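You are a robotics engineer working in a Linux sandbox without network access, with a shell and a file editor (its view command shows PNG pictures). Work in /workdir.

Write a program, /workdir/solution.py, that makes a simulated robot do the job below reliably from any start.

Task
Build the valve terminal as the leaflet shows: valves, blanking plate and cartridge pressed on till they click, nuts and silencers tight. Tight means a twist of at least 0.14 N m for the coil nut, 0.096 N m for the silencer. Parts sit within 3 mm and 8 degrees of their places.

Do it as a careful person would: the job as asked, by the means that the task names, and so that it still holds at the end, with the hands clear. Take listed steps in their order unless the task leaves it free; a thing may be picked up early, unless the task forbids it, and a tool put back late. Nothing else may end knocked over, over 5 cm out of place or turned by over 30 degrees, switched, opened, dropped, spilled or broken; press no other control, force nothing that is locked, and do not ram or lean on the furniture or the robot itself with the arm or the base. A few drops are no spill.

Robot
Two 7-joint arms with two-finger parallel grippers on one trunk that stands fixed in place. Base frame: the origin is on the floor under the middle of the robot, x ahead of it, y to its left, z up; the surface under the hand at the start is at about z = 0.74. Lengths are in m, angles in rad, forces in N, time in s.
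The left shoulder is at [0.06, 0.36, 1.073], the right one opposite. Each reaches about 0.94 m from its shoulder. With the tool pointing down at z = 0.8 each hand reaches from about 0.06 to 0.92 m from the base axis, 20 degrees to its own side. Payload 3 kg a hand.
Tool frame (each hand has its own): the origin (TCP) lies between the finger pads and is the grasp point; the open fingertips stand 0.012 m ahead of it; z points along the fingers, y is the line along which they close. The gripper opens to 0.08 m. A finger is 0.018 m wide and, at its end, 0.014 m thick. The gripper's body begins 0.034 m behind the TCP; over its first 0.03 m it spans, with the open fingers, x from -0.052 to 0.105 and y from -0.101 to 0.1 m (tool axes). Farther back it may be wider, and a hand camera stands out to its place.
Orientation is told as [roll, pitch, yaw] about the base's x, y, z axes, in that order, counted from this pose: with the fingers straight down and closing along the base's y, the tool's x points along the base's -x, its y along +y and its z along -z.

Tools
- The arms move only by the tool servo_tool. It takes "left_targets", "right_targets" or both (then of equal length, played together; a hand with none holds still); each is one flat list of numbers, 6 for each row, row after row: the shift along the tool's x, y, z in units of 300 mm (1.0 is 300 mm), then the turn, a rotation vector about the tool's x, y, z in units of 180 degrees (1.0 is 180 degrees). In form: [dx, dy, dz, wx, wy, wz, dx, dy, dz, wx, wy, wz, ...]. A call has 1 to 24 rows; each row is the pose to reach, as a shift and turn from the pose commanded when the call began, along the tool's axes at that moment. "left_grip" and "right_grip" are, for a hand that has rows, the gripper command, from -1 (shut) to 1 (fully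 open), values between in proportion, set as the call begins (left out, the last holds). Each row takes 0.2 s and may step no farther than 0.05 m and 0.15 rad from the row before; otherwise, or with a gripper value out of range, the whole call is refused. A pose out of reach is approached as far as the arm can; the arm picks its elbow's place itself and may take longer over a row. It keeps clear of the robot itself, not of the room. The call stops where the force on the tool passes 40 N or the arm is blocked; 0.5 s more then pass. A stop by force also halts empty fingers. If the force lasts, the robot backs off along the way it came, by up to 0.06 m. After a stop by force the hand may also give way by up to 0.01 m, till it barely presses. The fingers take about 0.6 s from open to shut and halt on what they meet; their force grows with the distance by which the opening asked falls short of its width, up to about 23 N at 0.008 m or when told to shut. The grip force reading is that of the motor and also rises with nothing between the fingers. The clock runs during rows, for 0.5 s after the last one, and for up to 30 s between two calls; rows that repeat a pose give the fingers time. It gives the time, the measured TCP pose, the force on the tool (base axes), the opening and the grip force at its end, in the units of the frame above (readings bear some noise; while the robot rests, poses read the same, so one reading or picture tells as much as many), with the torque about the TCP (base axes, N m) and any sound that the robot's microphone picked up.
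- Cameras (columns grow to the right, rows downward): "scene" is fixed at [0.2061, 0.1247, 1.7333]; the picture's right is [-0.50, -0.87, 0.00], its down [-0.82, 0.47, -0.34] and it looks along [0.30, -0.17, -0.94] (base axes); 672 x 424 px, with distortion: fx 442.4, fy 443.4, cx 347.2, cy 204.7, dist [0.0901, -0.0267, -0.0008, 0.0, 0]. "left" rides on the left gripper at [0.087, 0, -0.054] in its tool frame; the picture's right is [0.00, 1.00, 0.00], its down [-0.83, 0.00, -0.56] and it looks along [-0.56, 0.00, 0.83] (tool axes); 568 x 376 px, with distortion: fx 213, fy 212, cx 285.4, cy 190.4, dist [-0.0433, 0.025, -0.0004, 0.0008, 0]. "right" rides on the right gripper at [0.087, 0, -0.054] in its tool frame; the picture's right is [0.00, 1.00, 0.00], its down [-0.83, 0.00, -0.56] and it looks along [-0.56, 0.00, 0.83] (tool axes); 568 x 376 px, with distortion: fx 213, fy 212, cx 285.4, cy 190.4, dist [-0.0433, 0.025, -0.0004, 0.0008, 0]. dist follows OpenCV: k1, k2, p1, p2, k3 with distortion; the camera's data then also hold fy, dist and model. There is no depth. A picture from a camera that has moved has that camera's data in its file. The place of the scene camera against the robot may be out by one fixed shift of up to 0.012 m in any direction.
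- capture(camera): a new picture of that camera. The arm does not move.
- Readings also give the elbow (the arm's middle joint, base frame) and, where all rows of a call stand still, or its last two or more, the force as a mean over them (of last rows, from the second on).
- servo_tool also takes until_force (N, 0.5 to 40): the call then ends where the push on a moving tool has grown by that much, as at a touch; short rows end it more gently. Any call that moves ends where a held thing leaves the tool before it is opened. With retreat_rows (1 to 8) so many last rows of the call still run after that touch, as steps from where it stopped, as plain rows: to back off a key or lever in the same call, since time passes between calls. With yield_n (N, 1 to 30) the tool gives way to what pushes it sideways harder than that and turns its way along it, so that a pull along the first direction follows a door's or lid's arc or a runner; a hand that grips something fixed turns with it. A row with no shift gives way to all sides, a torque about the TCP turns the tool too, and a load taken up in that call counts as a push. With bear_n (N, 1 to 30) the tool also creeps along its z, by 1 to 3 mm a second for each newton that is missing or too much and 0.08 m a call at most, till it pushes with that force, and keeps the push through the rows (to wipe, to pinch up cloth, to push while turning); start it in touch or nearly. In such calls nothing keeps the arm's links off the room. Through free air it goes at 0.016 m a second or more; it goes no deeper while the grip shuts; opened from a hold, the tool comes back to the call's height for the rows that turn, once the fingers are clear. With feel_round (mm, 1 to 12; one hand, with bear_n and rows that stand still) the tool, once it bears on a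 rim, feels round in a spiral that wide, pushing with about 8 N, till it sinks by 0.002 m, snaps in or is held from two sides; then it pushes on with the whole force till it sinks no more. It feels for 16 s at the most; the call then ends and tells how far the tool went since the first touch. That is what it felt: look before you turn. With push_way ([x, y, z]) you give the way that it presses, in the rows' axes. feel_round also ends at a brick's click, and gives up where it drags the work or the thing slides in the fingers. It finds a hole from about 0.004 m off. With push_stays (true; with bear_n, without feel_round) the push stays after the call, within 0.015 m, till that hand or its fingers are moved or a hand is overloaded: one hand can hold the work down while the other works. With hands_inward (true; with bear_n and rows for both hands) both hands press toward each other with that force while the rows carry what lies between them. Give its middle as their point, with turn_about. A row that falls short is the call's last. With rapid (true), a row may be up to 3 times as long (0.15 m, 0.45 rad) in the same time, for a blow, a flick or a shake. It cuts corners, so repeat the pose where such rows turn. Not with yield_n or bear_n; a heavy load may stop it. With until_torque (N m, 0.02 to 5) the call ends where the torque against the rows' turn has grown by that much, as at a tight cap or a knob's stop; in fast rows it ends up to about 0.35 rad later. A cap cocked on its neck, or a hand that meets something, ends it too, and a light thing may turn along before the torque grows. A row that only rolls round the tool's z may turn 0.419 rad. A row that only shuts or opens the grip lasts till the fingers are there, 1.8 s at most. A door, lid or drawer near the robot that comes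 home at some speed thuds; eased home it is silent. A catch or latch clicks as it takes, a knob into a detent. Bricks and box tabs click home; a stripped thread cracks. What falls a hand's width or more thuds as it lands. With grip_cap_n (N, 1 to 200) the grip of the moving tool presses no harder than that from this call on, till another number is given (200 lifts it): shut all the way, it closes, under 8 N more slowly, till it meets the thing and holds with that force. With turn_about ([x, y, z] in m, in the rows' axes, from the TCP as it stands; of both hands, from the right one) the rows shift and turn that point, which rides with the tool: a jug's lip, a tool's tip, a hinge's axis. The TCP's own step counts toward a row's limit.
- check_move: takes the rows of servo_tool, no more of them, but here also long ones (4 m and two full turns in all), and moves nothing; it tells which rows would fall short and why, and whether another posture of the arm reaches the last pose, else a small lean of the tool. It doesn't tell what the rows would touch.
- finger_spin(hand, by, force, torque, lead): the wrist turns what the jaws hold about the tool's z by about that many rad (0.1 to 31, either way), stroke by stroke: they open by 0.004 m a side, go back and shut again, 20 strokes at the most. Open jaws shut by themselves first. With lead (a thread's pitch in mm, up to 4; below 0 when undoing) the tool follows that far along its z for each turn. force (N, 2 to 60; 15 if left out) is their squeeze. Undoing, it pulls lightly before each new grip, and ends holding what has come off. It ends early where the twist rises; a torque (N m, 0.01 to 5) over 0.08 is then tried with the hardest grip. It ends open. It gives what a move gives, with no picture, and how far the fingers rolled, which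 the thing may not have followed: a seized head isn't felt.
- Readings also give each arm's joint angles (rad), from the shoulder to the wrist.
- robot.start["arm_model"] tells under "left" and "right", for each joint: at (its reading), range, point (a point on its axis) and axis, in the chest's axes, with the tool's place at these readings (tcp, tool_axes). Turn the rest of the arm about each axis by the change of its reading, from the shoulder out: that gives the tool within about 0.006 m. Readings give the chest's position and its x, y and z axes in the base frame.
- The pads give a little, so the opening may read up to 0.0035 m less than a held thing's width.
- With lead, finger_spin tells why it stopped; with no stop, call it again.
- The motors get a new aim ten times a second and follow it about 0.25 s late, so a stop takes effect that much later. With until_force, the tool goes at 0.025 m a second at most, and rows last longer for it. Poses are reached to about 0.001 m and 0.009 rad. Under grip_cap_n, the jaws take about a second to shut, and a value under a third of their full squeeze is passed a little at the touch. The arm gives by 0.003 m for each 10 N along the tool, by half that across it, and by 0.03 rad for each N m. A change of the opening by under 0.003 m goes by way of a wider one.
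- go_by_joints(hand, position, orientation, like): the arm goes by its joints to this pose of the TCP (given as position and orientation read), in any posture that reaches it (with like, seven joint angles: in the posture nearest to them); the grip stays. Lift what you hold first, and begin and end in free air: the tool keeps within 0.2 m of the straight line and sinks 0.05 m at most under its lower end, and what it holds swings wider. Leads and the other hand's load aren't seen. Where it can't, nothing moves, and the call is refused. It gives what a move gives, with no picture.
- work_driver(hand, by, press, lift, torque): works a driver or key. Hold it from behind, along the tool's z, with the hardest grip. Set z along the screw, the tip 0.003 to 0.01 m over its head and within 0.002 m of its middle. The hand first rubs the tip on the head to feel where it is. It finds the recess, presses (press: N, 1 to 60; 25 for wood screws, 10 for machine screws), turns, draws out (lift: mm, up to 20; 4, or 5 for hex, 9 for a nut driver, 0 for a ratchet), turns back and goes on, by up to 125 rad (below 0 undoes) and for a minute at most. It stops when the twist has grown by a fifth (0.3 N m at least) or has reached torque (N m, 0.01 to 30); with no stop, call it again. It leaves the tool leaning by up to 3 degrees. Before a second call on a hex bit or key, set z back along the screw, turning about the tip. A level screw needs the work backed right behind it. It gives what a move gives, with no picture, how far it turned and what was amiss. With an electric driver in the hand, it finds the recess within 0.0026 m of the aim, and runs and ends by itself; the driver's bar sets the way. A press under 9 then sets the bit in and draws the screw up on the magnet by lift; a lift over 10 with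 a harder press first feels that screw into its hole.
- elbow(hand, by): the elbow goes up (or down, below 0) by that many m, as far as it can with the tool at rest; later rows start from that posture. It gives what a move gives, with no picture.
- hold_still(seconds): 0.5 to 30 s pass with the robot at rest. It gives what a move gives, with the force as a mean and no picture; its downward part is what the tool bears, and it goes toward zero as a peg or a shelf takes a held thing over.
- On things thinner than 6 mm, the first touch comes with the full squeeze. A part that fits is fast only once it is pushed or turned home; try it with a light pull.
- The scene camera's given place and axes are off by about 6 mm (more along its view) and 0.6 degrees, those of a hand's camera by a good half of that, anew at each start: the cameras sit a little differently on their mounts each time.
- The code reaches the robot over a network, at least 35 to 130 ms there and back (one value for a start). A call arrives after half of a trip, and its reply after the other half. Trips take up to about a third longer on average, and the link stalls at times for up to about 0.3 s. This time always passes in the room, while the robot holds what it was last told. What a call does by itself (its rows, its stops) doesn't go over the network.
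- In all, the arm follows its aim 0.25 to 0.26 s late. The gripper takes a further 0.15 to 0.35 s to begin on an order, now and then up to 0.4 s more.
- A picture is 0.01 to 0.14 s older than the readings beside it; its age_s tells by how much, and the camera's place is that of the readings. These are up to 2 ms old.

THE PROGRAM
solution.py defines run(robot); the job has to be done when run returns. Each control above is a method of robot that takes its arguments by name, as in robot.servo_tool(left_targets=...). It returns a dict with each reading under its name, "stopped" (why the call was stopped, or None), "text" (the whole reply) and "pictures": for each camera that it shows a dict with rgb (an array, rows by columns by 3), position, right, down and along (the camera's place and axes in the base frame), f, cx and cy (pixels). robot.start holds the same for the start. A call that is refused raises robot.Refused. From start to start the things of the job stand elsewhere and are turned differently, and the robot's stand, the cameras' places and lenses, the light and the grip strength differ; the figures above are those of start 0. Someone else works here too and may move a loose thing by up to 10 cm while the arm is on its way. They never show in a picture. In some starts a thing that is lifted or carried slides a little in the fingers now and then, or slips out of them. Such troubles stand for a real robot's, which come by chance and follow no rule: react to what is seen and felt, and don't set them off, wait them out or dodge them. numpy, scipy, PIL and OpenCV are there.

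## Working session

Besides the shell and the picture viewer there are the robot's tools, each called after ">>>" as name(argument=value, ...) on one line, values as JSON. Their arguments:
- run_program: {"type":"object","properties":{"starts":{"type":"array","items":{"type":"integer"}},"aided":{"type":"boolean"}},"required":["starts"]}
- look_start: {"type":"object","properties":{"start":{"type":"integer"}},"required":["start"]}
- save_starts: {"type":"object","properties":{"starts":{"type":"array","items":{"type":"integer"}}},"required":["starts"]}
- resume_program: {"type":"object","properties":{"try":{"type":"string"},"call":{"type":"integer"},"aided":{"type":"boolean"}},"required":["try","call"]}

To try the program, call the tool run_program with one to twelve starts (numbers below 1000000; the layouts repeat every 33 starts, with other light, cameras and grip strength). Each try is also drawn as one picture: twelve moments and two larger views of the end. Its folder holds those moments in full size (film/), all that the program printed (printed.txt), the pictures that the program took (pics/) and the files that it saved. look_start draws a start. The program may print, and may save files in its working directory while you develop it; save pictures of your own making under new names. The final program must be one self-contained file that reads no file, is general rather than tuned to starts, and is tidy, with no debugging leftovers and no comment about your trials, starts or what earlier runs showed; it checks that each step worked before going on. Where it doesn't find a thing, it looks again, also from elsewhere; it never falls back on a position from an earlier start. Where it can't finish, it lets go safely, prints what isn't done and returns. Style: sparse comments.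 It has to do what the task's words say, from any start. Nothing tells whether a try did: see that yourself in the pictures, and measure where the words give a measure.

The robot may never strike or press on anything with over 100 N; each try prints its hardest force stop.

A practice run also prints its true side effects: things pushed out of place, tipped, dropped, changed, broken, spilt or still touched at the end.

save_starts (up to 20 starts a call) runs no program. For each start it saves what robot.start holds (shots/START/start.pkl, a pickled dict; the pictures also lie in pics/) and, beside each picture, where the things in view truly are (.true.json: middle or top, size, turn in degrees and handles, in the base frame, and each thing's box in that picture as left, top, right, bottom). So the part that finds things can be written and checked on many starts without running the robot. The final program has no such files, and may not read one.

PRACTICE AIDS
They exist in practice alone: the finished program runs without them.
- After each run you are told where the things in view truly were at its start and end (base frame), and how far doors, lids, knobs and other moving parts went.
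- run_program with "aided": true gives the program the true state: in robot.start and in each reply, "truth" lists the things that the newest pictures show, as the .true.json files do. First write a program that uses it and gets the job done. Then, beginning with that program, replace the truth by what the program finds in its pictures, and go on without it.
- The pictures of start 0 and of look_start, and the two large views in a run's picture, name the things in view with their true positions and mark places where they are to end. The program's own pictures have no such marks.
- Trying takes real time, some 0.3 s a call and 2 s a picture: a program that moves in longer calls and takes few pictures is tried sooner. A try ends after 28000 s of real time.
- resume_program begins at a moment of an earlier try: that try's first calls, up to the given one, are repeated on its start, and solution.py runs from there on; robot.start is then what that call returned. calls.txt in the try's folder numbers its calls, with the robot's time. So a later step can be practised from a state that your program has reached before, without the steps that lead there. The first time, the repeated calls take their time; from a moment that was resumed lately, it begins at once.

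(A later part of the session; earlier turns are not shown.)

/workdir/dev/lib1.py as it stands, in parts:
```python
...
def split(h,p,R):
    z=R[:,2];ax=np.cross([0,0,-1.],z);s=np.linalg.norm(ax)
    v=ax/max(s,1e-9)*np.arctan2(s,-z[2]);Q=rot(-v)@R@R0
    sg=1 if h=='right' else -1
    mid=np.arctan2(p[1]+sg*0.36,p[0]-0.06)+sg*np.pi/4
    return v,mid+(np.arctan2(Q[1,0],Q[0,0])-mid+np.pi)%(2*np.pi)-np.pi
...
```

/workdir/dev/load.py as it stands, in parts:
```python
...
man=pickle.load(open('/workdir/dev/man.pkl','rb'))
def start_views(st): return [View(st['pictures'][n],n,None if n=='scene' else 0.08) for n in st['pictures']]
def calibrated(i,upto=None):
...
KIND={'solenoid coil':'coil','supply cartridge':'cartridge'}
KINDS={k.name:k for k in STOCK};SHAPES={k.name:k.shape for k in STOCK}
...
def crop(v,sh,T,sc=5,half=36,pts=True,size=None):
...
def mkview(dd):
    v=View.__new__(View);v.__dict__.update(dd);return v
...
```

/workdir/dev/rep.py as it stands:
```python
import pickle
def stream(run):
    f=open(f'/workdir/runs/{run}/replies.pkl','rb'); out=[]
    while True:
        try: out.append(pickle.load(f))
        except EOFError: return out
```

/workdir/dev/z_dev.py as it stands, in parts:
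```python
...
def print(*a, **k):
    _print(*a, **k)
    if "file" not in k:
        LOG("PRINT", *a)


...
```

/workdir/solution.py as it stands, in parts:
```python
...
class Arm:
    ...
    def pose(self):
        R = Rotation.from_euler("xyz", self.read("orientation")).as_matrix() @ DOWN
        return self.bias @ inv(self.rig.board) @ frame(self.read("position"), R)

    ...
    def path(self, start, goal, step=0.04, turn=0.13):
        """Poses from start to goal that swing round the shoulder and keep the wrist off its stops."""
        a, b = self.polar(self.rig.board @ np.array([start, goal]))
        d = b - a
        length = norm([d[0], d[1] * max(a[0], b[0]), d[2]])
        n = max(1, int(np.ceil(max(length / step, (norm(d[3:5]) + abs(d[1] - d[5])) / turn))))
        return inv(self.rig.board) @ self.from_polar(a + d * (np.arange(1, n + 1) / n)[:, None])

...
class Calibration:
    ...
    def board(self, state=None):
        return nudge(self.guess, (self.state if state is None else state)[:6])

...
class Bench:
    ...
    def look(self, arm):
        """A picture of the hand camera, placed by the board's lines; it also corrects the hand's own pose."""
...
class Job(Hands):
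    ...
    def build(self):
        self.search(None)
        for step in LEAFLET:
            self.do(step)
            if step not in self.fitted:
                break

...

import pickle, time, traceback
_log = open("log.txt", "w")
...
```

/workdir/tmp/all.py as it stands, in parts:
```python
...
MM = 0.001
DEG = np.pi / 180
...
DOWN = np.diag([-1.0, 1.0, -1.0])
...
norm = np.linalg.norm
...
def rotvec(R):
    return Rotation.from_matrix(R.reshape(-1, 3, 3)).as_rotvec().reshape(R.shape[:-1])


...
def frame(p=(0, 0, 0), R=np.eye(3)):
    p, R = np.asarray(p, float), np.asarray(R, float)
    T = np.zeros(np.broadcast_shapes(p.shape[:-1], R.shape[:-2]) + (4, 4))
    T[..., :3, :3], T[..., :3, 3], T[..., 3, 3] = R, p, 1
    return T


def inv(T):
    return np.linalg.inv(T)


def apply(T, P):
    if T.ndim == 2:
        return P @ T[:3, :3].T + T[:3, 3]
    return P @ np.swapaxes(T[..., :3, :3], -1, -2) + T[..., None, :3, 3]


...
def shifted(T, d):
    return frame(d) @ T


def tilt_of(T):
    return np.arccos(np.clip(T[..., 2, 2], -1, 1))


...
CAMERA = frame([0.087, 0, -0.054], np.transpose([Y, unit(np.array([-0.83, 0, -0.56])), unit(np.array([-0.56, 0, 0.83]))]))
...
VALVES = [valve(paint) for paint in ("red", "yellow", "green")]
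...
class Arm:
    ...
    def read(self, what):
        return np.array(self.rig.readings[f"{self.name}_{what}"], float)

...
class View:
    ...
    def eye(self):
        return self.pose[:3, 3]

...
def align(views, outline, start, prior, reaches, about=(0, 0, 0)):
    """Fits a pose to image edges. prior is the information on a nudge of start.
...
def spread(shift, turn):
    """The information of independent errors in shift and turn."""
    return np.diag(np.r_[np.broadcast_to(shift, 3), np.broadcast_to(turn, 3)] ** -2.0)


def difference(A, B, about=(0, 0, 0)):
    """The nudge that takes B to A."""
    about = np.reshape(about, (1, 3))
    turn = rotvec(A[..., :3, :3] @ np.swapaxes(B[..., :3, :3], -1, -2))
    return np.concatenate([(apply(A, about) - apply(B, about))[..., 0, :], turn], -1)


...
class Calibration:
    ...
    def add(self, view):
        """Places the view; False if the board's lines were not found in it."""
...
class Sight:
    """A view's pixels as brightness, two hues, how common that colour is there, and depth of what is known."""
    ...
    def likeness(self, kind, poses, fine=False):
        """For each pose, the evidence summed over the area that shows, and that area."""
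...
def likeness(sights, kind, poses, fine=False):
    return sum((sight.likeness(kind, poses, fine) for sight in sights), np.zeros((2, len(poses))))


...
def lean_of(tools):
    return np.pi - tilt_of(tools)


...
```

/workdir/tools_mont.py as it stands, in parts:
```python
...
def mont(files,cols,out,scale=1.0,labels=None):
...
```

```bash
cd /workdir; python3 - <<'E'
exec(open('/workdir/dev/rep.py').read())
import numpy as np
s=stream('014_start25')
for t in s[0]['truth']:
    if 'silen' in t['name'] or 'manif' in t['name']: print(t)
for i in range(1,40):
    n,k,r=s[i]
    if n=='capture':
        print(i,n,k,[(t['centre'],t['tilt']) for t in r['truth'] if 'silen' in t['name']])
    else:
        h='left' if 'left_targets' in k else 'right'
        print(i,h,len(k[h+'_targets'])//6,{a:b for a,b in k.items() if 'targets' not in a},r['time_s'],r[h+'_position'],r[h+'_orientation'],r[h+'_width'],r['stopped'] and r['stopped'][:50],[l for l in r['text'].splitlines() if l.startswith('heard')])
E
cat runs/014_start25/calls.txt | head -12
```

```text
{'name': 'silencer', 'centre': [0.783, 0.114, 0.766], 'size': [0.019, 0.019, 0.037], 'yaw': -95.0, 'tilt': 0, 'foot_top_z': [0.748, 0.785]}
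{'name': 'silencer', 'centre': [0.6, -0.029, 0.766], 'size': [0.019, 0.019, 0.037], 'yaw': 53.0, 'tilt': 0, 'foot_top_z': [0.748, 0.785]}
{'name': 'valve manifold', 'centre': [0.691, 0.01, 0.77], 'size': [0.244, 0.116, 0.045], 'yaw': -90.0, 'tilt': 0, 'foot_top_z': [0.748, 0.793]}
1 right 11 {'rapid': True} 4.4 [0.4699, -0.4669, 1.1428] [0.0, 0.0, 0.0] 0.0801 None []
2 left 10 {'rapid': True, 'left_grip': 1.0} 7.1 [0.6526, 0.1306, 0.9017] [-0.002, 0.171, 1.571] 0.0798 None []
3 capture {'camera': 'left'} [([0.783, 0.114, 0.766], 0), ([0.6, -0.029, 0.766], 0)]
4 left 8 {'rapid': True, 'left_grip': 1.0} 9.8 [0.5955, 0.1587, 0.9034] [-0.002, 0.176, -0.007] 0.0798 None []
5 capture {'camera': 'left'} [([0.783, 0.114, 0.766], 0), ([0.6, -0.029, 0.766], 0)]
6 left 5 {'rapid': True, 'left_grip': 1.0} 11.8 [0.7694, 0.161, 0.9035] [0.0, 0.178, 0.004] 0.0798 None []
7 capture {'camera': 'left'} [([0.783, 0.114, 0.766], 0), ([0.6, -0.029, 0.766], 0)]
8 left 8 {'rapid': True, 'left_grip': 1.0} 14.4 [0.6487, 0.2033, 0.8996] [0.002, 0.178, -1.572] 0.0798 None []
9 capture {'camera': 'left'} [([0.783, 0.114, 0.766], 0), ([0.6, -0.029, 0.766], 0)]
10 left 8 {'rapid': True, 'left_grip': 1.0} 16.8 [0.4863, 0.1801, 0.9062] [0.0, 0.182, 3.14] 0.0798 None []
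11 capture {'camera': 'left'} [([0.783, 0.114, 0.766], 0), ([0.6, -0.029, 0.766], 0)]
12 left 15 {'rapid': True} 20.6 [0.4691, 0.4911, 1.1413] [0.0, 0.002, 0.009] 0.0798 None []
13 right 15 {'rapid': True, 'right_grip': 1.0} 24.3 [0.6512, -0.1071, 0.9032] [0.0, 0.173, -1.571] 0.0801 None []
14 capture {'camera': 'right'} [([0.783, 0.114, 0.766], 0), ([0.6, -0.029, 0.766], 0)]
15 right 8 {'rapid': True, 'right_grip': 1.0} 26.8 [0.5984, -0.1387, 0.9038] [0.007, 0.172, 0.007] 0.0801 None []
16 capture {'camera': 'right'} [([0.783, 0.114, 0.766], 0), ([0.6, -0.029, 0.766], 0)]
17 right 5 {'rapid': True, 'right_grip': 1.0} 28.6 [0.7692, -0.1424, 0.9024] [0.0, 0.181, -0.004] 0.0801 None []
18 capture {'camera': 'right'} [([0.783, 0.114, 0.766], 0), ([0.6, -0.029, 0.766], 0)]
19 right 8 {'rapid': True, 'right_grip': 1.0} 31.1 [0.6502, -0.1833, 0.9014] [-0.001, 0.176, 1.573] 0.0801 None []
20 capture {'camera': 'right'} [([0.783, 0.114, 0.766], 0), ([0.6, -0.029, 0.766], 0)]
21 right 8 {'rapid': True, 'right_grip': 1.0} 33.7 [0.4847, -0.1584, 0.9021] [0.003, 0.18, -3.138] 0.0801 None []
22 capture {'camera': 'right'} [([0.783, 0.114, 0.766], 0), ([0.6, -0.029, 0.766], 0)]
23 right 15 {'rapid': True} 67.4 [0.47, -0.471, 1.1454] [0.002, 0.003, -0.004] 0.0801 None []
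24 left 20 {'rapid': True, 'left_grip': -0.4099999999999999} 72.0 [0.7806, 0.1137, 0.8338] [-0.005, -0.002, -0.627] 0.0233 None []
25 capture {'camera': 'left'} [([0.772, 0.084, 0.758], 101), ([0.6, -0.029, 0.766], 0)]
26 left 5 {'rapid': True, 'left_grip': 1.0} 74.2 [0.7805, 0.1127, 0.9421] [0.005, -0.035, 0.239] 0.0799 None []
27 capture {'camera': 'left'} [([0.772, 0.084, 0.758], 101), ([0.6, -0.029, 0.766], 0)]
28 left 7 {'rapid': True, 'left_grip': 1.0} 76.5 [0.7816, 0.1466, 0.9371] [0.004, 0.178, 1.599] 0.0799 None []
29 capture {'camera': 'left'} [([0.772, 0.084, 0.758], 101), ([0.6, -0.029, 0.766], 0)]
30 left 19 {'rapid': True, 'left_grip': -0.5499999999999999} 98.1 [0.6232, 0.1631, 0.8328] [0.002, 0.002, -2.58] 0.0177 None []
31 capture {'camera': 'left'} [([0.772, 0.084, 0.758], 101), ([0.6, -0.029, 0.766], 0)]
32 left 4 {'until_force': 5} 99.9 [0.6227, 0.1613, 0.816] [-0.007, 0.0, -2.579] 0.0177 None []
33 left 6 {'until_force': 5} 101.7 [0.6225, 0.1609, 0.7935] [0.0, 0.0, -2.571] 0.0177 None []
34 left 1 {'left_grip': -1.0} 103.1 [0.6224, 0.161, 0.7933] [0.0, 0.0, -2.564] 0.0084 None []
35 left 10 {'rapid': True} 105.8 [0.7198, 0.0852, 0.8701] [-0.004, 0.002, -1.049] 0.0084 None []
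36 capture {'camera': 'left'} [([0.772, 0.084, 0.758], 101), ([0.6, -0.029, 0.766], 0)]
37 left 7 {'until_force': 5} 108.0 [0.7181, 0.0845, 0.8389] [0.005, 0.004, -1.033] 0.0084 None []
38 left 2 {} 109.0 [0.7188, 0.0856, 0.8405] [-0.002, -0.007, -1.033] 0.0084 None []
39 left 2 {} 110.0 [0.7195, 0.0845, 0.8414] [-0.004, 0.002, -1.024] 0.0084 None []
1 4.4 s servo_tool
2 7.1 s servo_tool
3 7.2 s capture
4 9.8 s servo_tool
5 9.9 s capture
6 11.8 s servo_tool
7 11.9 s capture
8 14.4 s servo_tool
9 14.5 s capture
10 16.8 s servo_tool
11 16.9 s capture
12 20.6 s servo_tool
```

View /workdir/runs/014_start25/film.png

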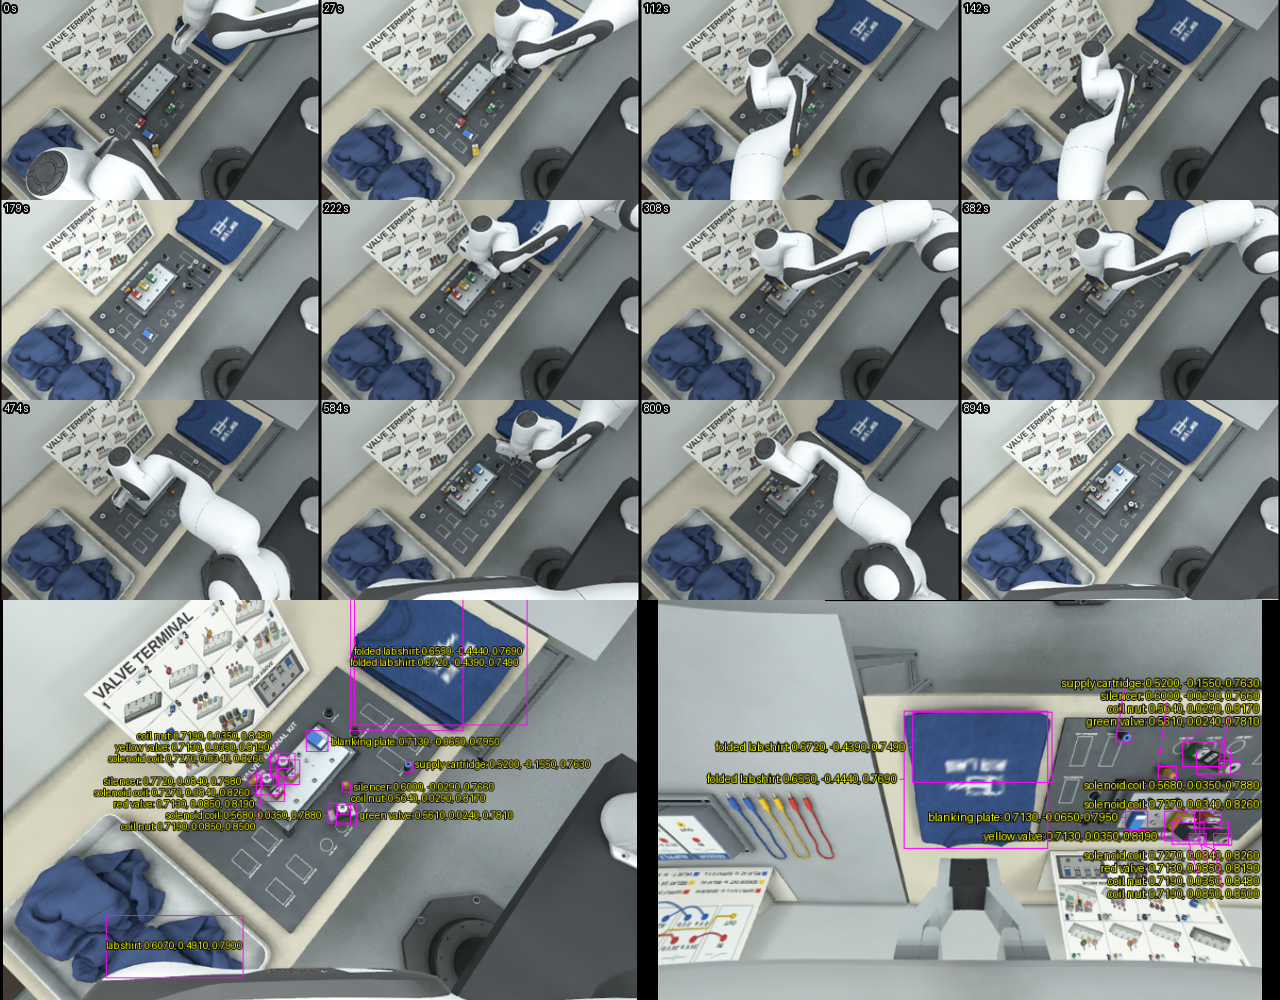

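```bash
cd /workdir; python3 - <<'E'
exec(open('/workdir/dev/rep.py').read())
import numpy as np
s=stream('014_start25')
def show(a,b):
  for i in range(a,b):
    n,k,r=s[i]
    if n=='capture':
        print(i,n,k,[(t['name'][:8],t['centre'],t['yaw'],t['tilt']) for t in r['truth'] if t['name'] in('coil nut','solenoid coil','green valve') and (t['centre'][2]>0.8 or t['centre'][0]>0.76)])
    else:
        h='left' if 'left_targets' in k else 'right'
        if n!='servo_tool': print(i,n); continue
        print(i,h,len(k[h+'_targets'])//6,{a:b for a,b in k.items() if 'targets' not in a},r['time_s'],r[h+'_position'],r[h+'_orientation'],r[h+'_width'],r[h+'_wrist_force'],r['stopped'] and r['stopped'][:50],[l for l in r['text'].splitlines() if l.startswith('heard')])
show(481,500); show(565,573)
E
```

```text
481 right 21 {'rapid': True} 781.5 [0.4737, -0.4714, 1.1446] [0.0, 0.0, 0.005] 0.0002 [-0.3, 0.6, -0.4] None []
482 left 18 {'rapid': True, 'left_grip': -0.245} 785.7 [0.773, 0.2455, 0.8374] [0.0, 0.258, -2.311] 0.0301 [0.3, 0.7, -0.1] None []
483 capture {'camera': 'left'} [('solenoid', [0.727, 0.084, 0.826], -98.0, 0), ('solenoid', [0.726, -0.015, 0.826], -90.0, 0), ('solenoid', [0.727, 0.034, 0.826], -91.0, 0), ('green va', [0.713, -0.015, 0.819], -89.0, 0), ('coil nut', [0.774, 0.246, 0.754], 21.0, 0), ('coil nut', [0.719, 0.035, 0.848], -59.0, 0), ('coil nut', [0.719, 0.085, 0.85], 124.0, 0)]
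484 left 11 {'until_force': 5} 789.0 [0.772, 0.245, 0.7869] [0.002, 0.267, -2.311] 0.0301 [0.6, 0.1, -0.1] None []
485 left 6 {'until_force': 5} 790.8 [0.7733, 0.2454, 0.7632] [0.0, 0.258, -2.311] 0.0301 [-0.1, -0.1, 0.3] None []
486 left 1 {'left_grip': -1.0} 792.0 [0.7732, 0.2455, 0.763] [0.0, 0.258, -2.311] 0.021 [-0.2, 0.2, 0.2] None []
487 left 23 {'rapid': True} 797.2 [0.7193, -0.0139, 0.8751] [0.004, 0.257, 1.576] 0.0209 [-0.3, 1.0, 0.5] None []
488 capture {'camera': 'left'} [('solenoid', [0.727, 0.084, 0.826], -98.0, 0), ('solenoid', [0.726, -0.015, 0.826], -90.0, 0), ('solenoid', [0.727, 0.034, 0.826], -91.0, 0), ('green va', [0.713, -0.015, 0.819], -89.0, 0), ('coil nut', [0.719, -0.015, 0.864], -118.0, 0), ('coil nut', [0.719, 0.035, 0.848], -59.0, 0), ('coil nut', [0.719, 0.085, 0.85], 124.0, 0)]
489 left 2 {'until_force': 5} 798.5 [0.7197, -0.0135, 0.8686] [-0.002, 0.25, 1.573] 0.021 [-2.1, -0.1, 0.1] None []
490 left 2 {} 799.5 [0.7192, -0.013, 0.8684] [0.005, 0.257, 1.574] 0.021 [0.5, -1.7, 0.3] None []
491 left 2 {} 800.4 [0.7192, -0.013, 0.8684] [0.005, 0.257, 1.574] 0.021 [0.5, -2.4, -0.3] None []
492 left 2 {} 801.4 [0.7191, -0.0128, 0.8683] [-0.009, 0.258, 1.571] 0.021 [0.9, -4.7, 0.5] None []
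493 left 2 {} 802.4 [0.719, -0.0103, 0.8684] [0.002, 0.256, 1.572] 0.021 [0.3, -0.6, -0.5] None ['heard: pop']
494 left 2 {'until_force': 4} 803.4 [0.7189, -0.0111, 0.868] [0.003, 0.256, 1.572] 0.0211 [0.6, -0.1, 1.0] stopped in row 2 (left hand): the force on the too []
495 left 3 {} 804.6 [0.7195, -0.0121, 0.868] [0.005, 0.256, 1.574] 0.0211 [-0.5, 0.4, 0.0] None []
496 left 2 {} 805.6 [0.72, -0.0128, 0.868] [0.007, 0.257, 1.574] 0.0211 [-0.8, 0.2, 0.1] None []
497 left 2 {} 806.5 [0.7196, -0.0125, 0.8682] [-0.002, 0.257, 1.571] 0.0211 [-1.6, 0.7, -2.3] None []
498 left 2 {} 807.6 [0.7196, -0.0126, 0.8683] [-0.002, 0.257, 1.571] 0.0211 [-1.3, 0.1, -2.3] None []
499 left 2 {} 808.5 [0.7203, -0.013, 0.8684] [0.003, 0.256, 1.572] 0.0211 [-1.6, 0.0, -2.3] None []
565 left 2 {'until_force': 4} 878.1 [0.7209, -0.0138, 0.8679] [0.0, 0.255, 1.569] 0.0211 [-0.7, -0.9, -0.5] stopped in row 2 (left hand): the force on the too []
566 left 5 {} 879.8 [0.7218, -0.0141, 0.9133] [0.0, 0.255, 1.569] 0.0211 [0.3, -0.7, -2.1] None []
567 left 23 {'rapid': True} 885.2 [0.5639, 0.0295, 0.8387] [0.004, 0.251, 2.628] 0.0211 [-0.3, 0.6, -1.8] None []
568 capture {'camera': 'left'} [('solenoid', [0.727, 0.084, 0.826], -98.0, 0), ('solenoid', [0.727, 0.034, 0.826], -91.0, 0), ('coil nut', [0.565, 0.029, 0.827], -61.0, 1), ('coil nut', [0.719, 0.035, 0.848], -59.0, 0), ('coil nut', [0.719, 0.085, 0.85], 124.0, 0)]
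569 left 18 {'until_force': 3} 886.9 [0.5642, 0.0304, 0.8287] [-0.002, 0.253, 2.62] 0.0211 [-0.9, 0.6, 0.6] stopped in row 4 (left hand): the force on the too []
570 left 1 {'left_grip': -0.25} 888.5 [0.5642, 0.0305, 0.8287] [-0.002, 0.253, 2.62] 0.0298 [-0.4, -0.2, 0.7] None []
571 left 20 {'rapid': True} 893.1 [0.4703, 0.4904, 1.1473] [-0.004, -0.004, -0.002] 0.0298 [0.4, 0.1, -0.3] None []
572 right 2 {'rapid': True} 894.1 [0.4701, -0.4703, 1.1453] [-0.002, 0.0, -0.004] 0.0002 [0.3, 0.5, -0.2] None []
```

```bash
cd /workdir; cat > dev/replay.py <<'E'
"""replay(run, upto) -> (namespace, job): the run's own program, fed with its recorded replies."""
import pickle, glob, os, re, numpy as np, cv2
exec(open('/workdir/dev/rep.py').read())
class Halt(BaseException): pass
def pictures(run):
    return sorted((f for f in glob.glob(f'/workdir/runs/{run}/pics/*.png') if not os.path.basename(f).startswith('000_')), key=lambda f:int(os.path.basename(f).split('_')[0]))
class Replay:
    class Refused(Exception): pass
    def __init__(s, run, upto, hook=None):
        s.s=stream(run); s.start=s.s[0]; s.i=0; s.upto=upto; s.pics=pictures(run); s.k=0; s.hook=hook
    def __getattr__(s,name):
        def call(**k):
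            s.i+=1
            if s.i>s.upto or s.i>=len(s.s): raise Halt()
            n,kk,r=s.s[s.i]
            assert n==name,(s.i,n,name)
            if isinstance(r,str): raise s.Refused(r)
            for c,p in r.get('pictures',{}).items():
                f=s.pics[s.k]; s.k+=1; assert c in f,(f,c)
                p['rgb']=cv2.imread(f)[...,::-1].copy()
            return r
        return call
def program(run,log=None):
    src=open(f'/workdir/runs/{run}/solution.py').read()
    src=src[:src.index('import pickle, time, traceback')]
    ns={'LOG':log or (lambda *a:None)}
    exec(compile(src,'sol','exec'),ns)
    return ns
def replay(run,upto,patch=None,log=None):
    ns=program(run,log); robot=Replay(run,upto)
    if patch: patch(ns,robot)
    job=ns['Job'](robot)
    try: job.build()
    except Halt: pass
    return ns,job,robot
E
cat > dev/t_loads.py <<'E'
import sys
exec(open('/workdir/dev/replay.py').read())
run=sys.argv[1]; out=[]
def patch(ns,robot):
    H=ns['Hands']; old=H.inspect_load; look=H.look
    def lk(self,arm):
        self._v=look(self,arm); return self._v
    H.look=lk
    def il(self,arm):
        before=self.load.pose.copy(); old(self,arm); v=self._v
        out.append(dict(call=robot.i,kind=self.load.kind.name,before=before,after=self.load.pose.copy(),tool=arm.pose,board=self.rig.board.copy(),bias=arm.bias.copy(),
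            view=dict(v.__dict__),truth=robot.s[robot.i][2].get('truth'),width=arm.width,arm=arm.name))
    H.inspect_load=il
replay(run,10**6,patch)
pickle.dump(out,open(f'/workdir/data/loads_{run}.pkl','wb'))
print(len(out))
E
(time python3 dev/t_loads.py 014_start25) 2>&1 | tail -5 &
(time python3 dev/t_loads.py 014_start27) 2>&1 | tail -5; wait; cat dev/load.py; cat tools_mont.py
```

```text
Mishap: the coil nut came down on something

real	1m30.171s
user	1m24.007s
sys	0m4.310s
13

real	1m41.122s
user	1m33.008s
sys	0m5.122s
import glob,pickle,time,sys
sys.path.insert(0,'/workdir')
from tools_mont import mont
exec(compile(''.join(open(f).read() for f in sorted(glob.glob('/workdir/src/*.py'))),'/workdir/tmp/all.py','exec'))
open('/workdir/tmp/all.py','w').write(''.join(open(f).read() for f in sorted(glob.glob('/workdir/src/*.py'))))
np.set_printoptions(precision=3,suppress=True,linewidth=200)
man=pickle.load(open('/workdir/dev/man.pkl','rb'))
def start_views(st): return [View(st['pictures'][n],n,None if n=='scene' else 0.08) for n in st['pictures']]
def calibrated(i,upto=None):
    d=pickle.load(open(f'/workdir/data/{i}.pkl','rb'))
    V0=start_views(d['start']);c=Calibration(find_board(V0));V0=[v for v in V0 if v.name!='scene']
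    V=[View(l['pic'],l['cam'],l['width']) for l in d['log'][:upto]]
    for v in V0+V: c.add(v)
    for v in V0+V: c.place(v)
    return d,c,V,V0
def draw(v,P,img,col=(0,255,0),sc=1,off=(0,0)):
    for u in (v.project(P)-off+0.5)*sc-0.5: cv2.circle(img,tuple(np.round(u*8).astype(int).tolist()),6,col,-1,cv2.LINE_AA,3)
KIND={'solenoid coil':'coil','supply cartridge':'cartridge'}
KINDS={k.name:k for k in STOCK};SHAPES={k.name:k.shape for k in STOCK}
def truth_parts(d):
    out=[]
    for t in d['things']:
        k=KIND.get(t['name'],t['name'])
        if k in SHAPES: out.append((k,np.array(t['centre'])-[*d['M'][:2],0.748],(t['yaw']+90)*DEG,t['tilt']))
    return out
def truth_pose(k,c,yaw):
    R=rot(yaw*Z);return frame(c-R@SHAPES[k].middle,R)
def ol(sh):
    def f(eye):
        P,T=sh.outline(eye);return P,T,np.zeros(len(P),bool)
    return f
def crop(v,sh,T,sc=5,half=36,pts=True,size=None):
    c=v.project(apply(T,sh.middle));
    if size: 
        half=max(8,sh.radius*1.15*v.K[0,0]/((apply(T,sh.middle)-v.eye)@v.pose[:3,2]));sc=size/2/half
    off=c-half;A=np.array([[sc,0,-(off[0]-0.5)*sc-0.5],[0,sc,-(off[1]-0.5)*sc-0.5]])
    n=size or int(2*half*sc)
    img=cv2.warpAffine(v.rgb[...,::-1],A,(n,n),flags=cv2.INTER_CUBIC)
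    if pts: draw(v,apply(T,sh.outline(apply(inv(T),v.eye))[0]),img,(255,0,255),sc,off)
    return img
def mkview(dd):
    v=View.__new__(View);v.__dict__.update(dd);return v
def cached(i):
    d=pickle.load(open(f'/workdir/data/c{i}.pkl','rb'));d['views']=[mkview(v) for v in d['views']];d['starts']=[mkview(v) for v in d['starts']];return d
SETS=(0,1,3,4,5,6,7,8,19)
import cv2,sys,numpy as np
def mont(files,cols,out,scale=1.0,labels=None):
    ims=[cv2.imread(f) if isinstance(f,str) else f for f in files]
    ims=[cv2.resize(i,None,fx=scale,fy=scale,interpolation=cv2.INTER_AREA if scale<1 else cv2.INTER_CUBIC) for i in ims]
    h=max(i.shape[0] for i in ims);w=max(i.shape[1] for i in ims)
    rows=(len(ims)+cols-1)//cols
    M=np.zeros((rows*h,cols*w,3),np.uint8)
    for k,i in enumerate(ims):
        M[k//cols*h:k//cols*h+i.shape[0],k%cols*w:k%cols*w+i.shape[1]]=i
        if labels is not None: cv2.putText(M,str(labels[k]),(k%cols*w+4,k//cols*h+16),0,0.5,(0,255,255),1,cv2.LINE_AA)
    cv2.imwrite(out,M)
```

```bash
cd /workdir; sed -i 's/except Halt: pass/except (Halt, ns["Mishap"]): pass/' dev/replay.py; python3 dev/t_loads.py 014_start25; cat > dev/v_loads.py <<'E'
exec(open('/workdir/dev/load.py').read())
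ims=[];lab=[]
for run in sys.argv[1:]:
  for d in pickle.load(open(f'/workdir/data/loads_{run}.pkl','rb')):
    v=mkview(d['view']);k=KINDS[d['kind']];T=d['tool']@d['after']
    c=apply(d['board']@T,k.shape.middle)
    t=min((t for t in d['truth'] if KIND.get(t['name'],t['name'])==d['kind']),key=lambda t:norm(np.array(t['centre'])-c),default=None)
    if t: print(run,d['call'],d['kind'],'true-believed',(np.array(t['centre'])-c)*1000,'yaw',t['yaw']+90,np.arctan2((d['board']@T)[1,0],(d['board']@T)[0,0])/DEG,'tilt',t['tilt'],tilt_of(T)/DEG, 'bias',d['bias'][:3,3]*1000)
    ims.append(crop(v,k.shape,T,size=250));lab.append(f"{run[-2:]}:{d['call']}")
mont(ims,6,'/workdir/tmp/m.png',1,lab)
E
python3 dev/v_loads.py 014_start25 014_start27
```

```text
Retrying: the coil did not go on.
Retrying: the coil nut did not go on.
13
014_start25 36 red valve true-believed [-0.504  0.3    1.192] yaw -2.0 -0.8742496753949908 tilt 0 0.27510873557583254 bias [ 0.119 -0.044  0.013]
014_start25 55 yellow valve true-believed [ 0.126 -0.447  1.835] yaw 0.0 -0.7023166437484302 tilt 0 0.30631607429328434 bias [0.45  0.294 0.003]
014_start25 72 green valve true-believed [-0.297  0.054  1.397] yaw 1.0 -0.14126327351041923 tilt 0 0.055223845143315665 bias [ 0.33  -0.068 -0.136]
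014_start25 96 blanking plate true-believed [ 0.284 -1.28   0.679] yaw 0.0 0.1839499341030871 tilt 1 0.29720843014148624 bias [-0.069  0.054  0.199]
014_start25 129 coil true-believed [ 0.711 -1.026  1.328] yaw 0.0 -0.2090452602919239 tilt 0 0.2137510513553946 bias [-0.732  0.18   0.199]
014_start25 144 coil true-believed [-0.275 -0.519 -3.186] yaw 0.0 -0.009013566897421514 tilt 1 0.3185663530042143 bias [-0.094  0.391  0.325]
014_start25 219 coil true-believed [-0.198  0.212 -3.806] yaw 0.0 0.15490603539337325 tilt 1 0.10102834253379286 bias [-0.092  0.197  0.227]
014_start25 230 coil true-believed [ 0.729 -0.332  1.632] yaw -2.0 -0.003462004480804438 tilt 0 0.14693515188454215 bias [-0.216  0.249  0.21 ]
014_start25 247 coil true-believed [0.131 0.323 0.552] yaw 0.0 0.11990944292236938 tilt 0 0.27668775830530523 bias [0.247 0.134 0.275]
014_start25 259 coil nut true-believed [-0.611  0.009  1.714] yaw 225.0 -135.01386536994588 tilt 0 0.12113591028157748 bias [ 0.164 -0.054 -0.134]
014_start25 364 coil nut true-believed [ 0.319 -0.31   1.058] yaw 48.0 -75.23260084893158 tilt 0 0.2948237102847002 bias [-0.857  0.317  0.157]
014_start25 488 coil nut true-believed [-0.582  0.996 -0.696] yaw -28.0 75.2395148686941 tilt 0 0.13817249849494245 bias [ 0.408 -0.156 -0.111]
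014_start25 568 coil nut true-believed [-1.216  0.66  -1.395] yaw 29.0 135.5375681037477 tilt 1 0.35582024349291796 bias [ 0.526 -0.14  -0.023]
014_start27 29 red valve true-believed [ 0.205 -1.198  1.736] yaw 0.0 0.12116278624670844 tilt 0 0.17855589103327466 bias [ 0.141 -0.151  0.296]
014_start27 41 yellow valve true-believed [ 0.56  -0.715  1.279] yaw 0.0 -0.7982853938197941 tilt 0 0.3928729826870278 bias [-0.254 -0.098 -0.034]
014_start27 69 green valve true-believed [0.091 0.609 0.963] yaw 0.0 0.5973744142671653 tilt 0 0.3095422735966805 bias [ 0.732 -0.009  0.094]
014_start27 116 blanking plate true-believed [ 0.32  -0.071  0.512] yaw -1.0 -0.26167323879853843 tilt 2 0.5558514556137552 bias [ 0.029 -0.165  0.071]
014_start27 132 coil true-believed [ 0.534 -0.012 -0.068] yaw 0.0 0.07029302823065604 tilt 0 0.13855209536174237 bias [-0.43  -0.274  0.031]
014_start27 147 coil true-believed [ 0.053  0.229 -0.114] yaw 0.0 -0.29017490469729745 tilt 0 0.40036438859666806 bias [ 0.073 -0.047  0.333]
014_start27 160 coil true-believed [ 0.079 -0.022  0.898] yaw -1.0 -0.24640738173584337 tilt 0 0.2725428297897247 bias [ 0.143 -0.376  0.308]
014_start27 175 coil nut true-believed [0.862 0.559 0.82 ] yaw -3.0 -135.1312397820321 tilt 1 0.5098559715708286 bias [-0.182 -0.275  0.004]
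014_start27 268 coil nut true-believed [ 0.466 -1.169  1.16 ] yaw 204.0 44.784132165130785 tilt 0 0.166538378517741 bias [-0.086  0.157 -0.164]
014_start27 362 coil nut true-believed [0.177 0.226 0.078] yaw 85.0 -45.51034235945315 tilt 0 0.26927716816215397 bias [-0.027 -0.353 -0.057]
014_start27 491 cartridge true-believed [-0.206 -0.209  0.325] yaw 33.0 105.05459171762958 tilt 1 0.05688072410479655 bias [ 0.156 -0.208 -0.237]
014_start27 506 silencer true-believed [0.19  0.194 0.472] yaw 41.0 0.12515890569947205 tilt 1 0.25942682033240966 bias [-0.054 -0.236 -0.034]
014_start27 656 silencer true-believed [-0.021  0.56   1.137] yaw 109.0 -14.823108918485994 tilt 3 0.139896287950617 bias [ 0.271 -0.272 -0.129]
```

View /workdir/tmp/m.png

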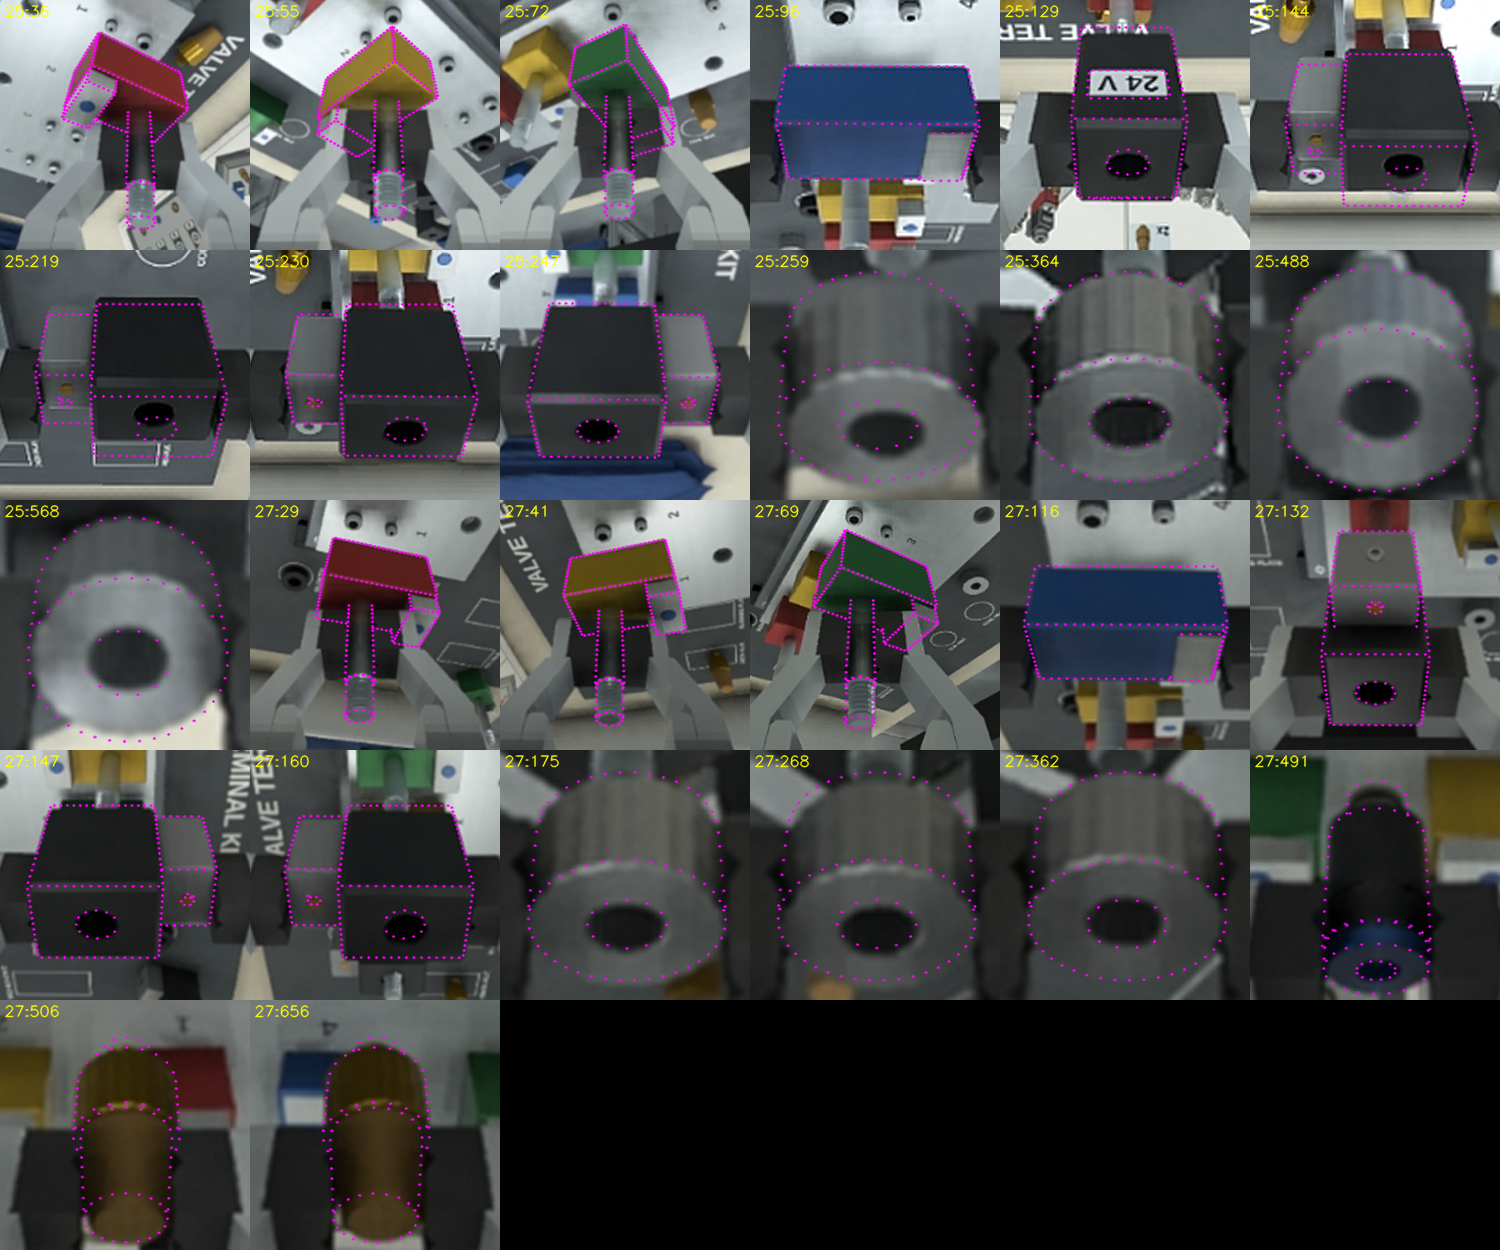

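```bash
cd /workdir; cat > dev/t_slide.py <<'E'
exec(open('/workdir/dev/load.py').read())
for run in sys.argv[1:]:
  for d in pickle.load(open(f'/workdir/data/loads_{run}.pkl','rb')):
    v=mkview(d['view']);k=KINDS[d['kind']];T=d['tool']@d['before']
    axes=np.kron(np.eye(2), d['tool'][:3,:3]);spin=0.1 if k in VALVES else 0.005
    prior = axes @ spread([0.3 * MM, 0.3 * MM, 0.3 * MM], [0.002, 0.004, spin]) @ axes.T
    ss=np.arange(-3,12.1,1.5)
    t0=time.time()
    fits=[align([v],k.outline,shifted(T,-s*MM*Z),prior,(2,1.5),inv(d['before'])[:3,3]) for s in ss]
    t1=time.time()
    sg=Sight(v); L=likeness([sg],k,np.array([f[0] for f in fits]),True)
    print(run[-2:],d['call'],d['kind'][:8].ljust(8),(np.array([f[2] for f in fits])*100).round().astype(int),(L[0]/L[1]/k.clarity*100).round().astype(int),'%.2f'%(t1-t0))
E
python3 dev/t_slide.py 014_start25 014_start27
```

```text
25 36 red valv [34 56 52 46 36 22 24 25 24 20 15] [98 98 97 96 98 79 69 66 65 57 54] 0.11
25 55 yellow v [41 41 41 29 15 21 19 16 14 15 15] [122 119 126 114  98  99  94  90  78  76  68] 0.11
25 72 green va [54 51 44 33 19 15 15 14 14 12 13] [100 100 101  99  88  85  78  69  68  67  65] 0.10
25 96 blanking [11 37 53 19 20  9  8  8 13  9 10] [ 94 115 118  93  82  67  44  34  20   5 -14] 0.09
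25 129 coil     [41 43 38 30 22 20 27 23 28 18 22] [ 98 115 123 106  75  33  33  39  17   8  14] 0.10
25 144 coil     [28 30 34 36 35 37 23 18 21 18 24] [  5  12   4  27  41  37  19   4  -8 -19 -19] 0.11
25 219 coil     [28 24 22 38 40 39 36 18 14 16 15] [  5   7   8  31  43  31  32   4 -17 -31 -32] 0.11
25 230 coil     [33 29 22 16 16 16 18 18 15 20 16] [ 56  68  58  36   2  -8 -14  -9 -15 -20 -19] 0.08
25 247 coil     [12 34 34 29 13 20 15 17 16 13 13] [ 17  54  53  53  20   9  -3 -17 -15 -20 -21] 0.06
25 259 coil nut [10 21 25 12 18 17  6 12 13 11 18] [  7  17   6 -24 -48 -58 -60 -55 -54 -55 -53] 0.05
25 364 coil nut [11 26 52 26 12 24 21 15 15 27 19] [-29   3  10   8  -8 -22 -35 -32 -30 -30 -33] 0.04
25 488 coil nut [10 15 48 41 19 13 16 12 15 14 16] [-16  -6   9   9   6  -2  -9 -13 -22 -21 -26] 0.04
25 568 coil nut [ 4 15 40 60 16 10  7  9 11 16 32] [ 21  47  58  68  36  21   0 -13 -24 -25 -25] 0.04
27 29 red valv [27 66 58 43 27 21 23 23 21 22 16] [109 110 107 109  86  83  70  67  55  46  42] 0.10
27 41 yellow v [37 69 51 48 30 27 30 28 29 25 20] [ 99 104 101  97  81  69  63  51  52  52  37] 0.10
27 69 green va [30 59 50 29 19 19 22 24 18 16 16] [111 115 114 103  84  74  67  63  50  47  40] 0.11
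27 116 blanking [ 7 44 28 12 14  6  4  6  6  4  8] [ 90 106 113  76  72  54  36  23  15  -5 -13] 0.05
27 132 coil     [38 40 53 35 27 25 26 24 28 25 25] [ -6  37  45  48  15  -5 -24 -36 -45 -31 -26] 0.06
27 147 coil     [21 35 39 31 26 16 20 24 22 18 18] [  0  10  13   5 -22 -21 -34 -47 -51 -52 -55] 0.06
27 160 coil     [35 35 30 22 16 20 16 16 16 23 15] [ 34  27  19  17 -10 -16 -25 -26 -35 -40 -30] 0.06
27 175 coil nut [10 38 36 10 13 19 10 14 17 22 17] [-20   7  15  -9 -24 -36 -38 -39 -35 -34 -35] 0.04
27 268 coil nut [ 6 38 33 12 21 21 16 15 19 19 15] [-12  15  20 -10 -21 -29 -34 -32 -32 -28 -28] 0.04
27 362 coil nut [ 6 22 37 19  9 22 22 10 10 18 21] [-34  -9   6   6 -17 -32 -43 -46 -41 -39 -41] 0.05
27 491 cartridg [23 20 37 15 29 17 20 12 14 15 10] [ 45  55  55  46  41  12   0   2  -1 -11 -17] 0.06
27 506 silencer [31 35 49 28 19 15 17 15 15 15 15] [ 99 102 102  81  70  54  44  40  28  18  10] 0.05
27 656 silencer [11 19 36 24 12 11 13 14 14 13 11] [94 99 98 90 73 55 44 37 21 14  6] 0.06
```

```bash
cd /workdir; cat > tmp/t1.py <<'E'
exec(open('/workdir/dev/load.py').read());exec(open('/workdir/dev/rep.py').read())
s=stream('014_start25')
for i in range(1,370):
    if s[i][0]=='capture':
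        h=s[i][1]['camera'];r=s[i-1][2];p=s[i][2]['pictures'][h]
        T=frame(r[h+'_position'],Rotation.from_euler('xyz',r[h+'_orientation']).as_matrix()@DOWN)@CAMERA
        print(i,h,(np.array(p['position'])-T[:3,3])*1000,p.get('age_s'))
for d in pickle.load(open('/workdir/data/loads_014_start25.pkl','rb'))[::3]+pickle.load(open('/workdir/data/loads_014_start27.pkl','rb'))[::3]: print(d['board'][:3,3], rotvec(d['board'][:3,:3]))
import json
zs=set()
for i in range(40):
    for t in json.load(open(glob.glob(f'/workdir/shots/{i}/**/*scene.true.json',recursive=True)[0])):
        if isinstance(t,dict) and 'board' in t['name']: zs.add(tuple(t['foot_top_z']))
print(zs)
E
python3 tmp/t1.py
```

```text
3 left [-0.708  0.542 -0.517] 0.073
5 left [ 0.298 -0.041 -0.699] 0.078
7 left [-0.037  0.504 -1.051] 0.097
9 left [ 0.016 -0.264 -0.751] 0.098
11 left [-0.589  0.321 -1.455] 0.094
14 right [ 0.284 -0.906 -2.87 ] 0.086
16 right [ 1.27   0.313 -3.092] 0.075
18 right [ 1.357  0.097 -2.779] 0.074
20 right [-0.014  1.101 -2.999] 0.076
22 right [-0.926  0.265 -2.803] 0.087
25 left [-0.219 -0.026 -0.725] 0.077
27 left [-0.053  0.493 -0.922] 0.095
29 left [-0.861  0.528 -1.151] 0.077
31 left [-0.888  0.336 -0.674] 0.094
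36 left [-0.377  0.364 -0.873] 0.08
50 left [-0.007  0.209 -0.859] 0.089
55 left [-0.837  0.03  -0.66 ] 0.087
67 left [-0.623 -0.245 -0.96 ] 0.081
72 left [-0.826  0.488 -0.734] 0.079
90 right [ 0.157  1.861 -2.286] 0.072
96 right [ 0.378  1.417 -2.405] 0.076
124 right [ 1.589 -0.679 -3.026] 0.088
129 right [ 1.737 -0.361 -2.561] 0.076
139 right [-0.175  1.474 -2.9  ] 0.088
144 right [ 0.166  1.22  -2.507] 0.072
219 right [ 0.101  0.991 -2.774] 0.071
225 right [ 0.201  1.291 -2.674] 0.101
230 right [ 0.482  0.9   -2.6  ] 0.076
241 left [-0.484 -0.416 -0.961] 0.085
247 left [-0.762 -0.199 -1.   ] 0.082
254 left [-0.509  0.566 -0.626] 0.088
259 left [-0.483  0.736 -0.8  ] 0.076
359 right [ 0.336 -1.174 -2.774] 0.101
364 right [-0.581 -0.811 -2.577] 0.098
[0.691 0.01  0.746] [0.001 0.001 0.002]
[0.691 0.01  0.747] [0.001 0.    0.001]
[0.691 0.01  0.747] [0.001 0.    0.002]
[0.691 0.01  0.747] [0.    0.001 0.001]
[0.691 0.01  0.746] [0.    0.001 0.001]
[ 0.591 -0.09   0.746] [0.001 0.002 0.   ]
[ 0.591 -0.09   0.748] [0.001 0.002 0.   ]
[ 0.591 -0.09   0.747] [0.001 0.002 0.   ]
[ 0.591 -0.09   0.747] [0.001 0.002 0.   ]
[ 0.591 -0.09   0.747] [0.001 0.002 0.   ]
set()
```

```bash
cd /workdir; cat > dev/t_slide.py <<'E'
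exec(open('/workdir/dev/load.py').read())
ims=[];lab=[]
for run in sys.argv[1:]:
  for d in pickle.load(open(f'/workdir/data/loads_{run}.pkl','rb')):
    v=mkview(d['view']);k=KINDS[d['kind']];T=d['tool']@d['before']
    axes=np.kron(np.eye(2), d['tool'][:3,:3]);spin=0.1 if k in VALVES else 0.005
    prior = axes @ spread([0.3 * MM, 0.3 * MM, 1.5 * MM], [0.002, 0.01, spin]) @ axes.T
    ss=np.arange(-1.5,12.1,1.5)
    fits=[align([v],k.outline,shifted(T,-s*MM*Z),prior,(3,2,1.5),inv(d['before'])[:3,3]) for s in ss]
    sg=Sight(v); L=likeness([sg],k,np.array([f[0] for f in fits]),True); L=L[0]/L[1]/k.clarity
    F=np.array([f[2] for f in fits]); b=np.argmax(F+0.3*L-0.004*ss)
    print(run[-2:],d['call'],d['arm'][0],d['kind'][:8].ljust(8),'%.2f %.2f'%(F[b],L[b]),difference(inv(d['tool'])@fits[b][0],d['before'],inv(d['before'])[:3,3])*1000, 'lean %.0f'%(lean_of(d['tool'])/DEG))
    ims.append(crop(v,k.shape,fits[b][0],size=250));lab.append(f"{run[-2:]}:{d['call']}")
mont(ims,6,'/workdir/tmp/m.png',1,lab)
E
python3 dev/t_slide.py 014_start25 014_start27; ls shots/0 shots/0/pics; python3 - <<'E'
import json,glob
zs=set()
for f in glob.glob('/workdir/shots/*/**/*.true.json',recursive=True):
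    j=json.load(open(f)); 
    for t in (j if isinstance(j,list) else [x for v in j.values() if isinstance(v,list) for x in v]):
        if isinstance(t,dict) and 'board' in t.get('name',''): zs.add(str(t.get('foot_top_z')))
print(zs)
E
```

```text
25 36 l red valv 0.60 0.96 [ 0.097 -0.019 -0.711 -0.235 11.117 19.039] lean 0
25 55 l yellow v 0.52 1.26 [ -0.256  -0.168  -0.111   0.335 -15.627  13.992] lean 0
25 72 l green va 0.55 1.03 [ -0.151   0.177  -0.475  -0.27  -11.687   2.436] lean 0
25 96 r blanking 0.57 1.18 [-0.299  0.01  -0.297  0.022  4.351 -0.278] lean 8
25 129 r coil     0.45 1.18 [  0.195  -0.012  -0.385  -0.006 -12.935   0.039] lean 0
25 144 r coil     0.40 0.36 [-0.055 -0.232  3.922  0.031  1.134 -0.977] lean 0
25 219 r coil     0.46 0.42 [ 0.102 -0.185  2.631 -0.082 10.203 -1.227] lean 0
25 230 r coil     0.33 0.58 [-0.024 -0.391 -0.699 -0.345 -1.541  0.458] lean 0
25 247 l coil     0.42 0.56 [-0.135 -0.164 -0.828  0.323  8.445 -1.781] lean 0
25 259 l coil nut 0.30 0.16 [ 0.037  0.153 -0.803 -0.009  0.222 -0.036] lean 0
25 364 r coil nut 0.52 0.13 [ 0.015  0.151 -0.001 -0.036 -0.346 -0.016] lean 0
25 488 l coil nut 0.55 0.09 [ 0.471  0.165  0.334 -0.084 -1.194 -0.063] lean 15
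25 568 l coil nut 0.64 0.67 [-0.848 -0.008  1.413 -0.002 -3.211 -0.008] lean 14
27 29 r red valv 0.70 1.11 [ 0.041  0.139 -0.93  -0.152  4.493 -3.324] lean 0
27 41 r yellow v 0.69 1.04 [ 0.066  0.16  -1.172  0.093  4.286  1.028] lean 0
27 69 l green va 0.60 1.15 [-0.081  0.279 -1.464 -0.749  1.186 -5.123] lean 0
27 116 r blanking 0.50 1.09 [-0.203  0.109 -0.94  -0.378  7.248  1.966] lean 8
27 132 r coil     0.52 0.45 [-0.097 -0.317 -0.23   0.292  0.442 -1.736] lean 0
27 147 r coil     0.40 0.11 [ 0.014  0.431  0.327 -0.131  1.893  2.39 ] lean 8
27 160 r coil     0.36 0.28 [ 0.174 -0.003 -1.619 -0.148 -5.336  0.127] lean 7
27 175 r coil nut 0.48 0.12 [-0.017 -0.026 -0.868 -0.005  1.722  0.018] lean 1
27 268 r coil nut 0.40 0.19 [ 0.003  0.044 -0.913 -0.019 -2.192 -0.004] lean 0
27 362 r coil nut 0.39 0.05 [ 0.009 -0.056 -0.245  0.004  2.349  0.003] lean 0
27 491 r cartridg 0.36 0.56 [-0.165  0.065 -0.023  0.041  1.216 -0.08 ] lean 8
27 506 r silencer 0.51 1.02 [-0.004 -0.077 -0.354  0.095 -0.697 -0.01 ] lean 0
27 656 r silencer 0.38 0.98 [ 0.017 -0.169  0.39   0.159 -0.185 -0.016] lean 0
shots/0:
pics
start.pkl

shots/0/pics:
000_left.json
000_left.png
000_left.true.json
000_right.json
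000_right.png
000_right.true.json
000_scene.json
000_scene.png
000_scene.true.json
{'[0.74, 0.756]'}
```

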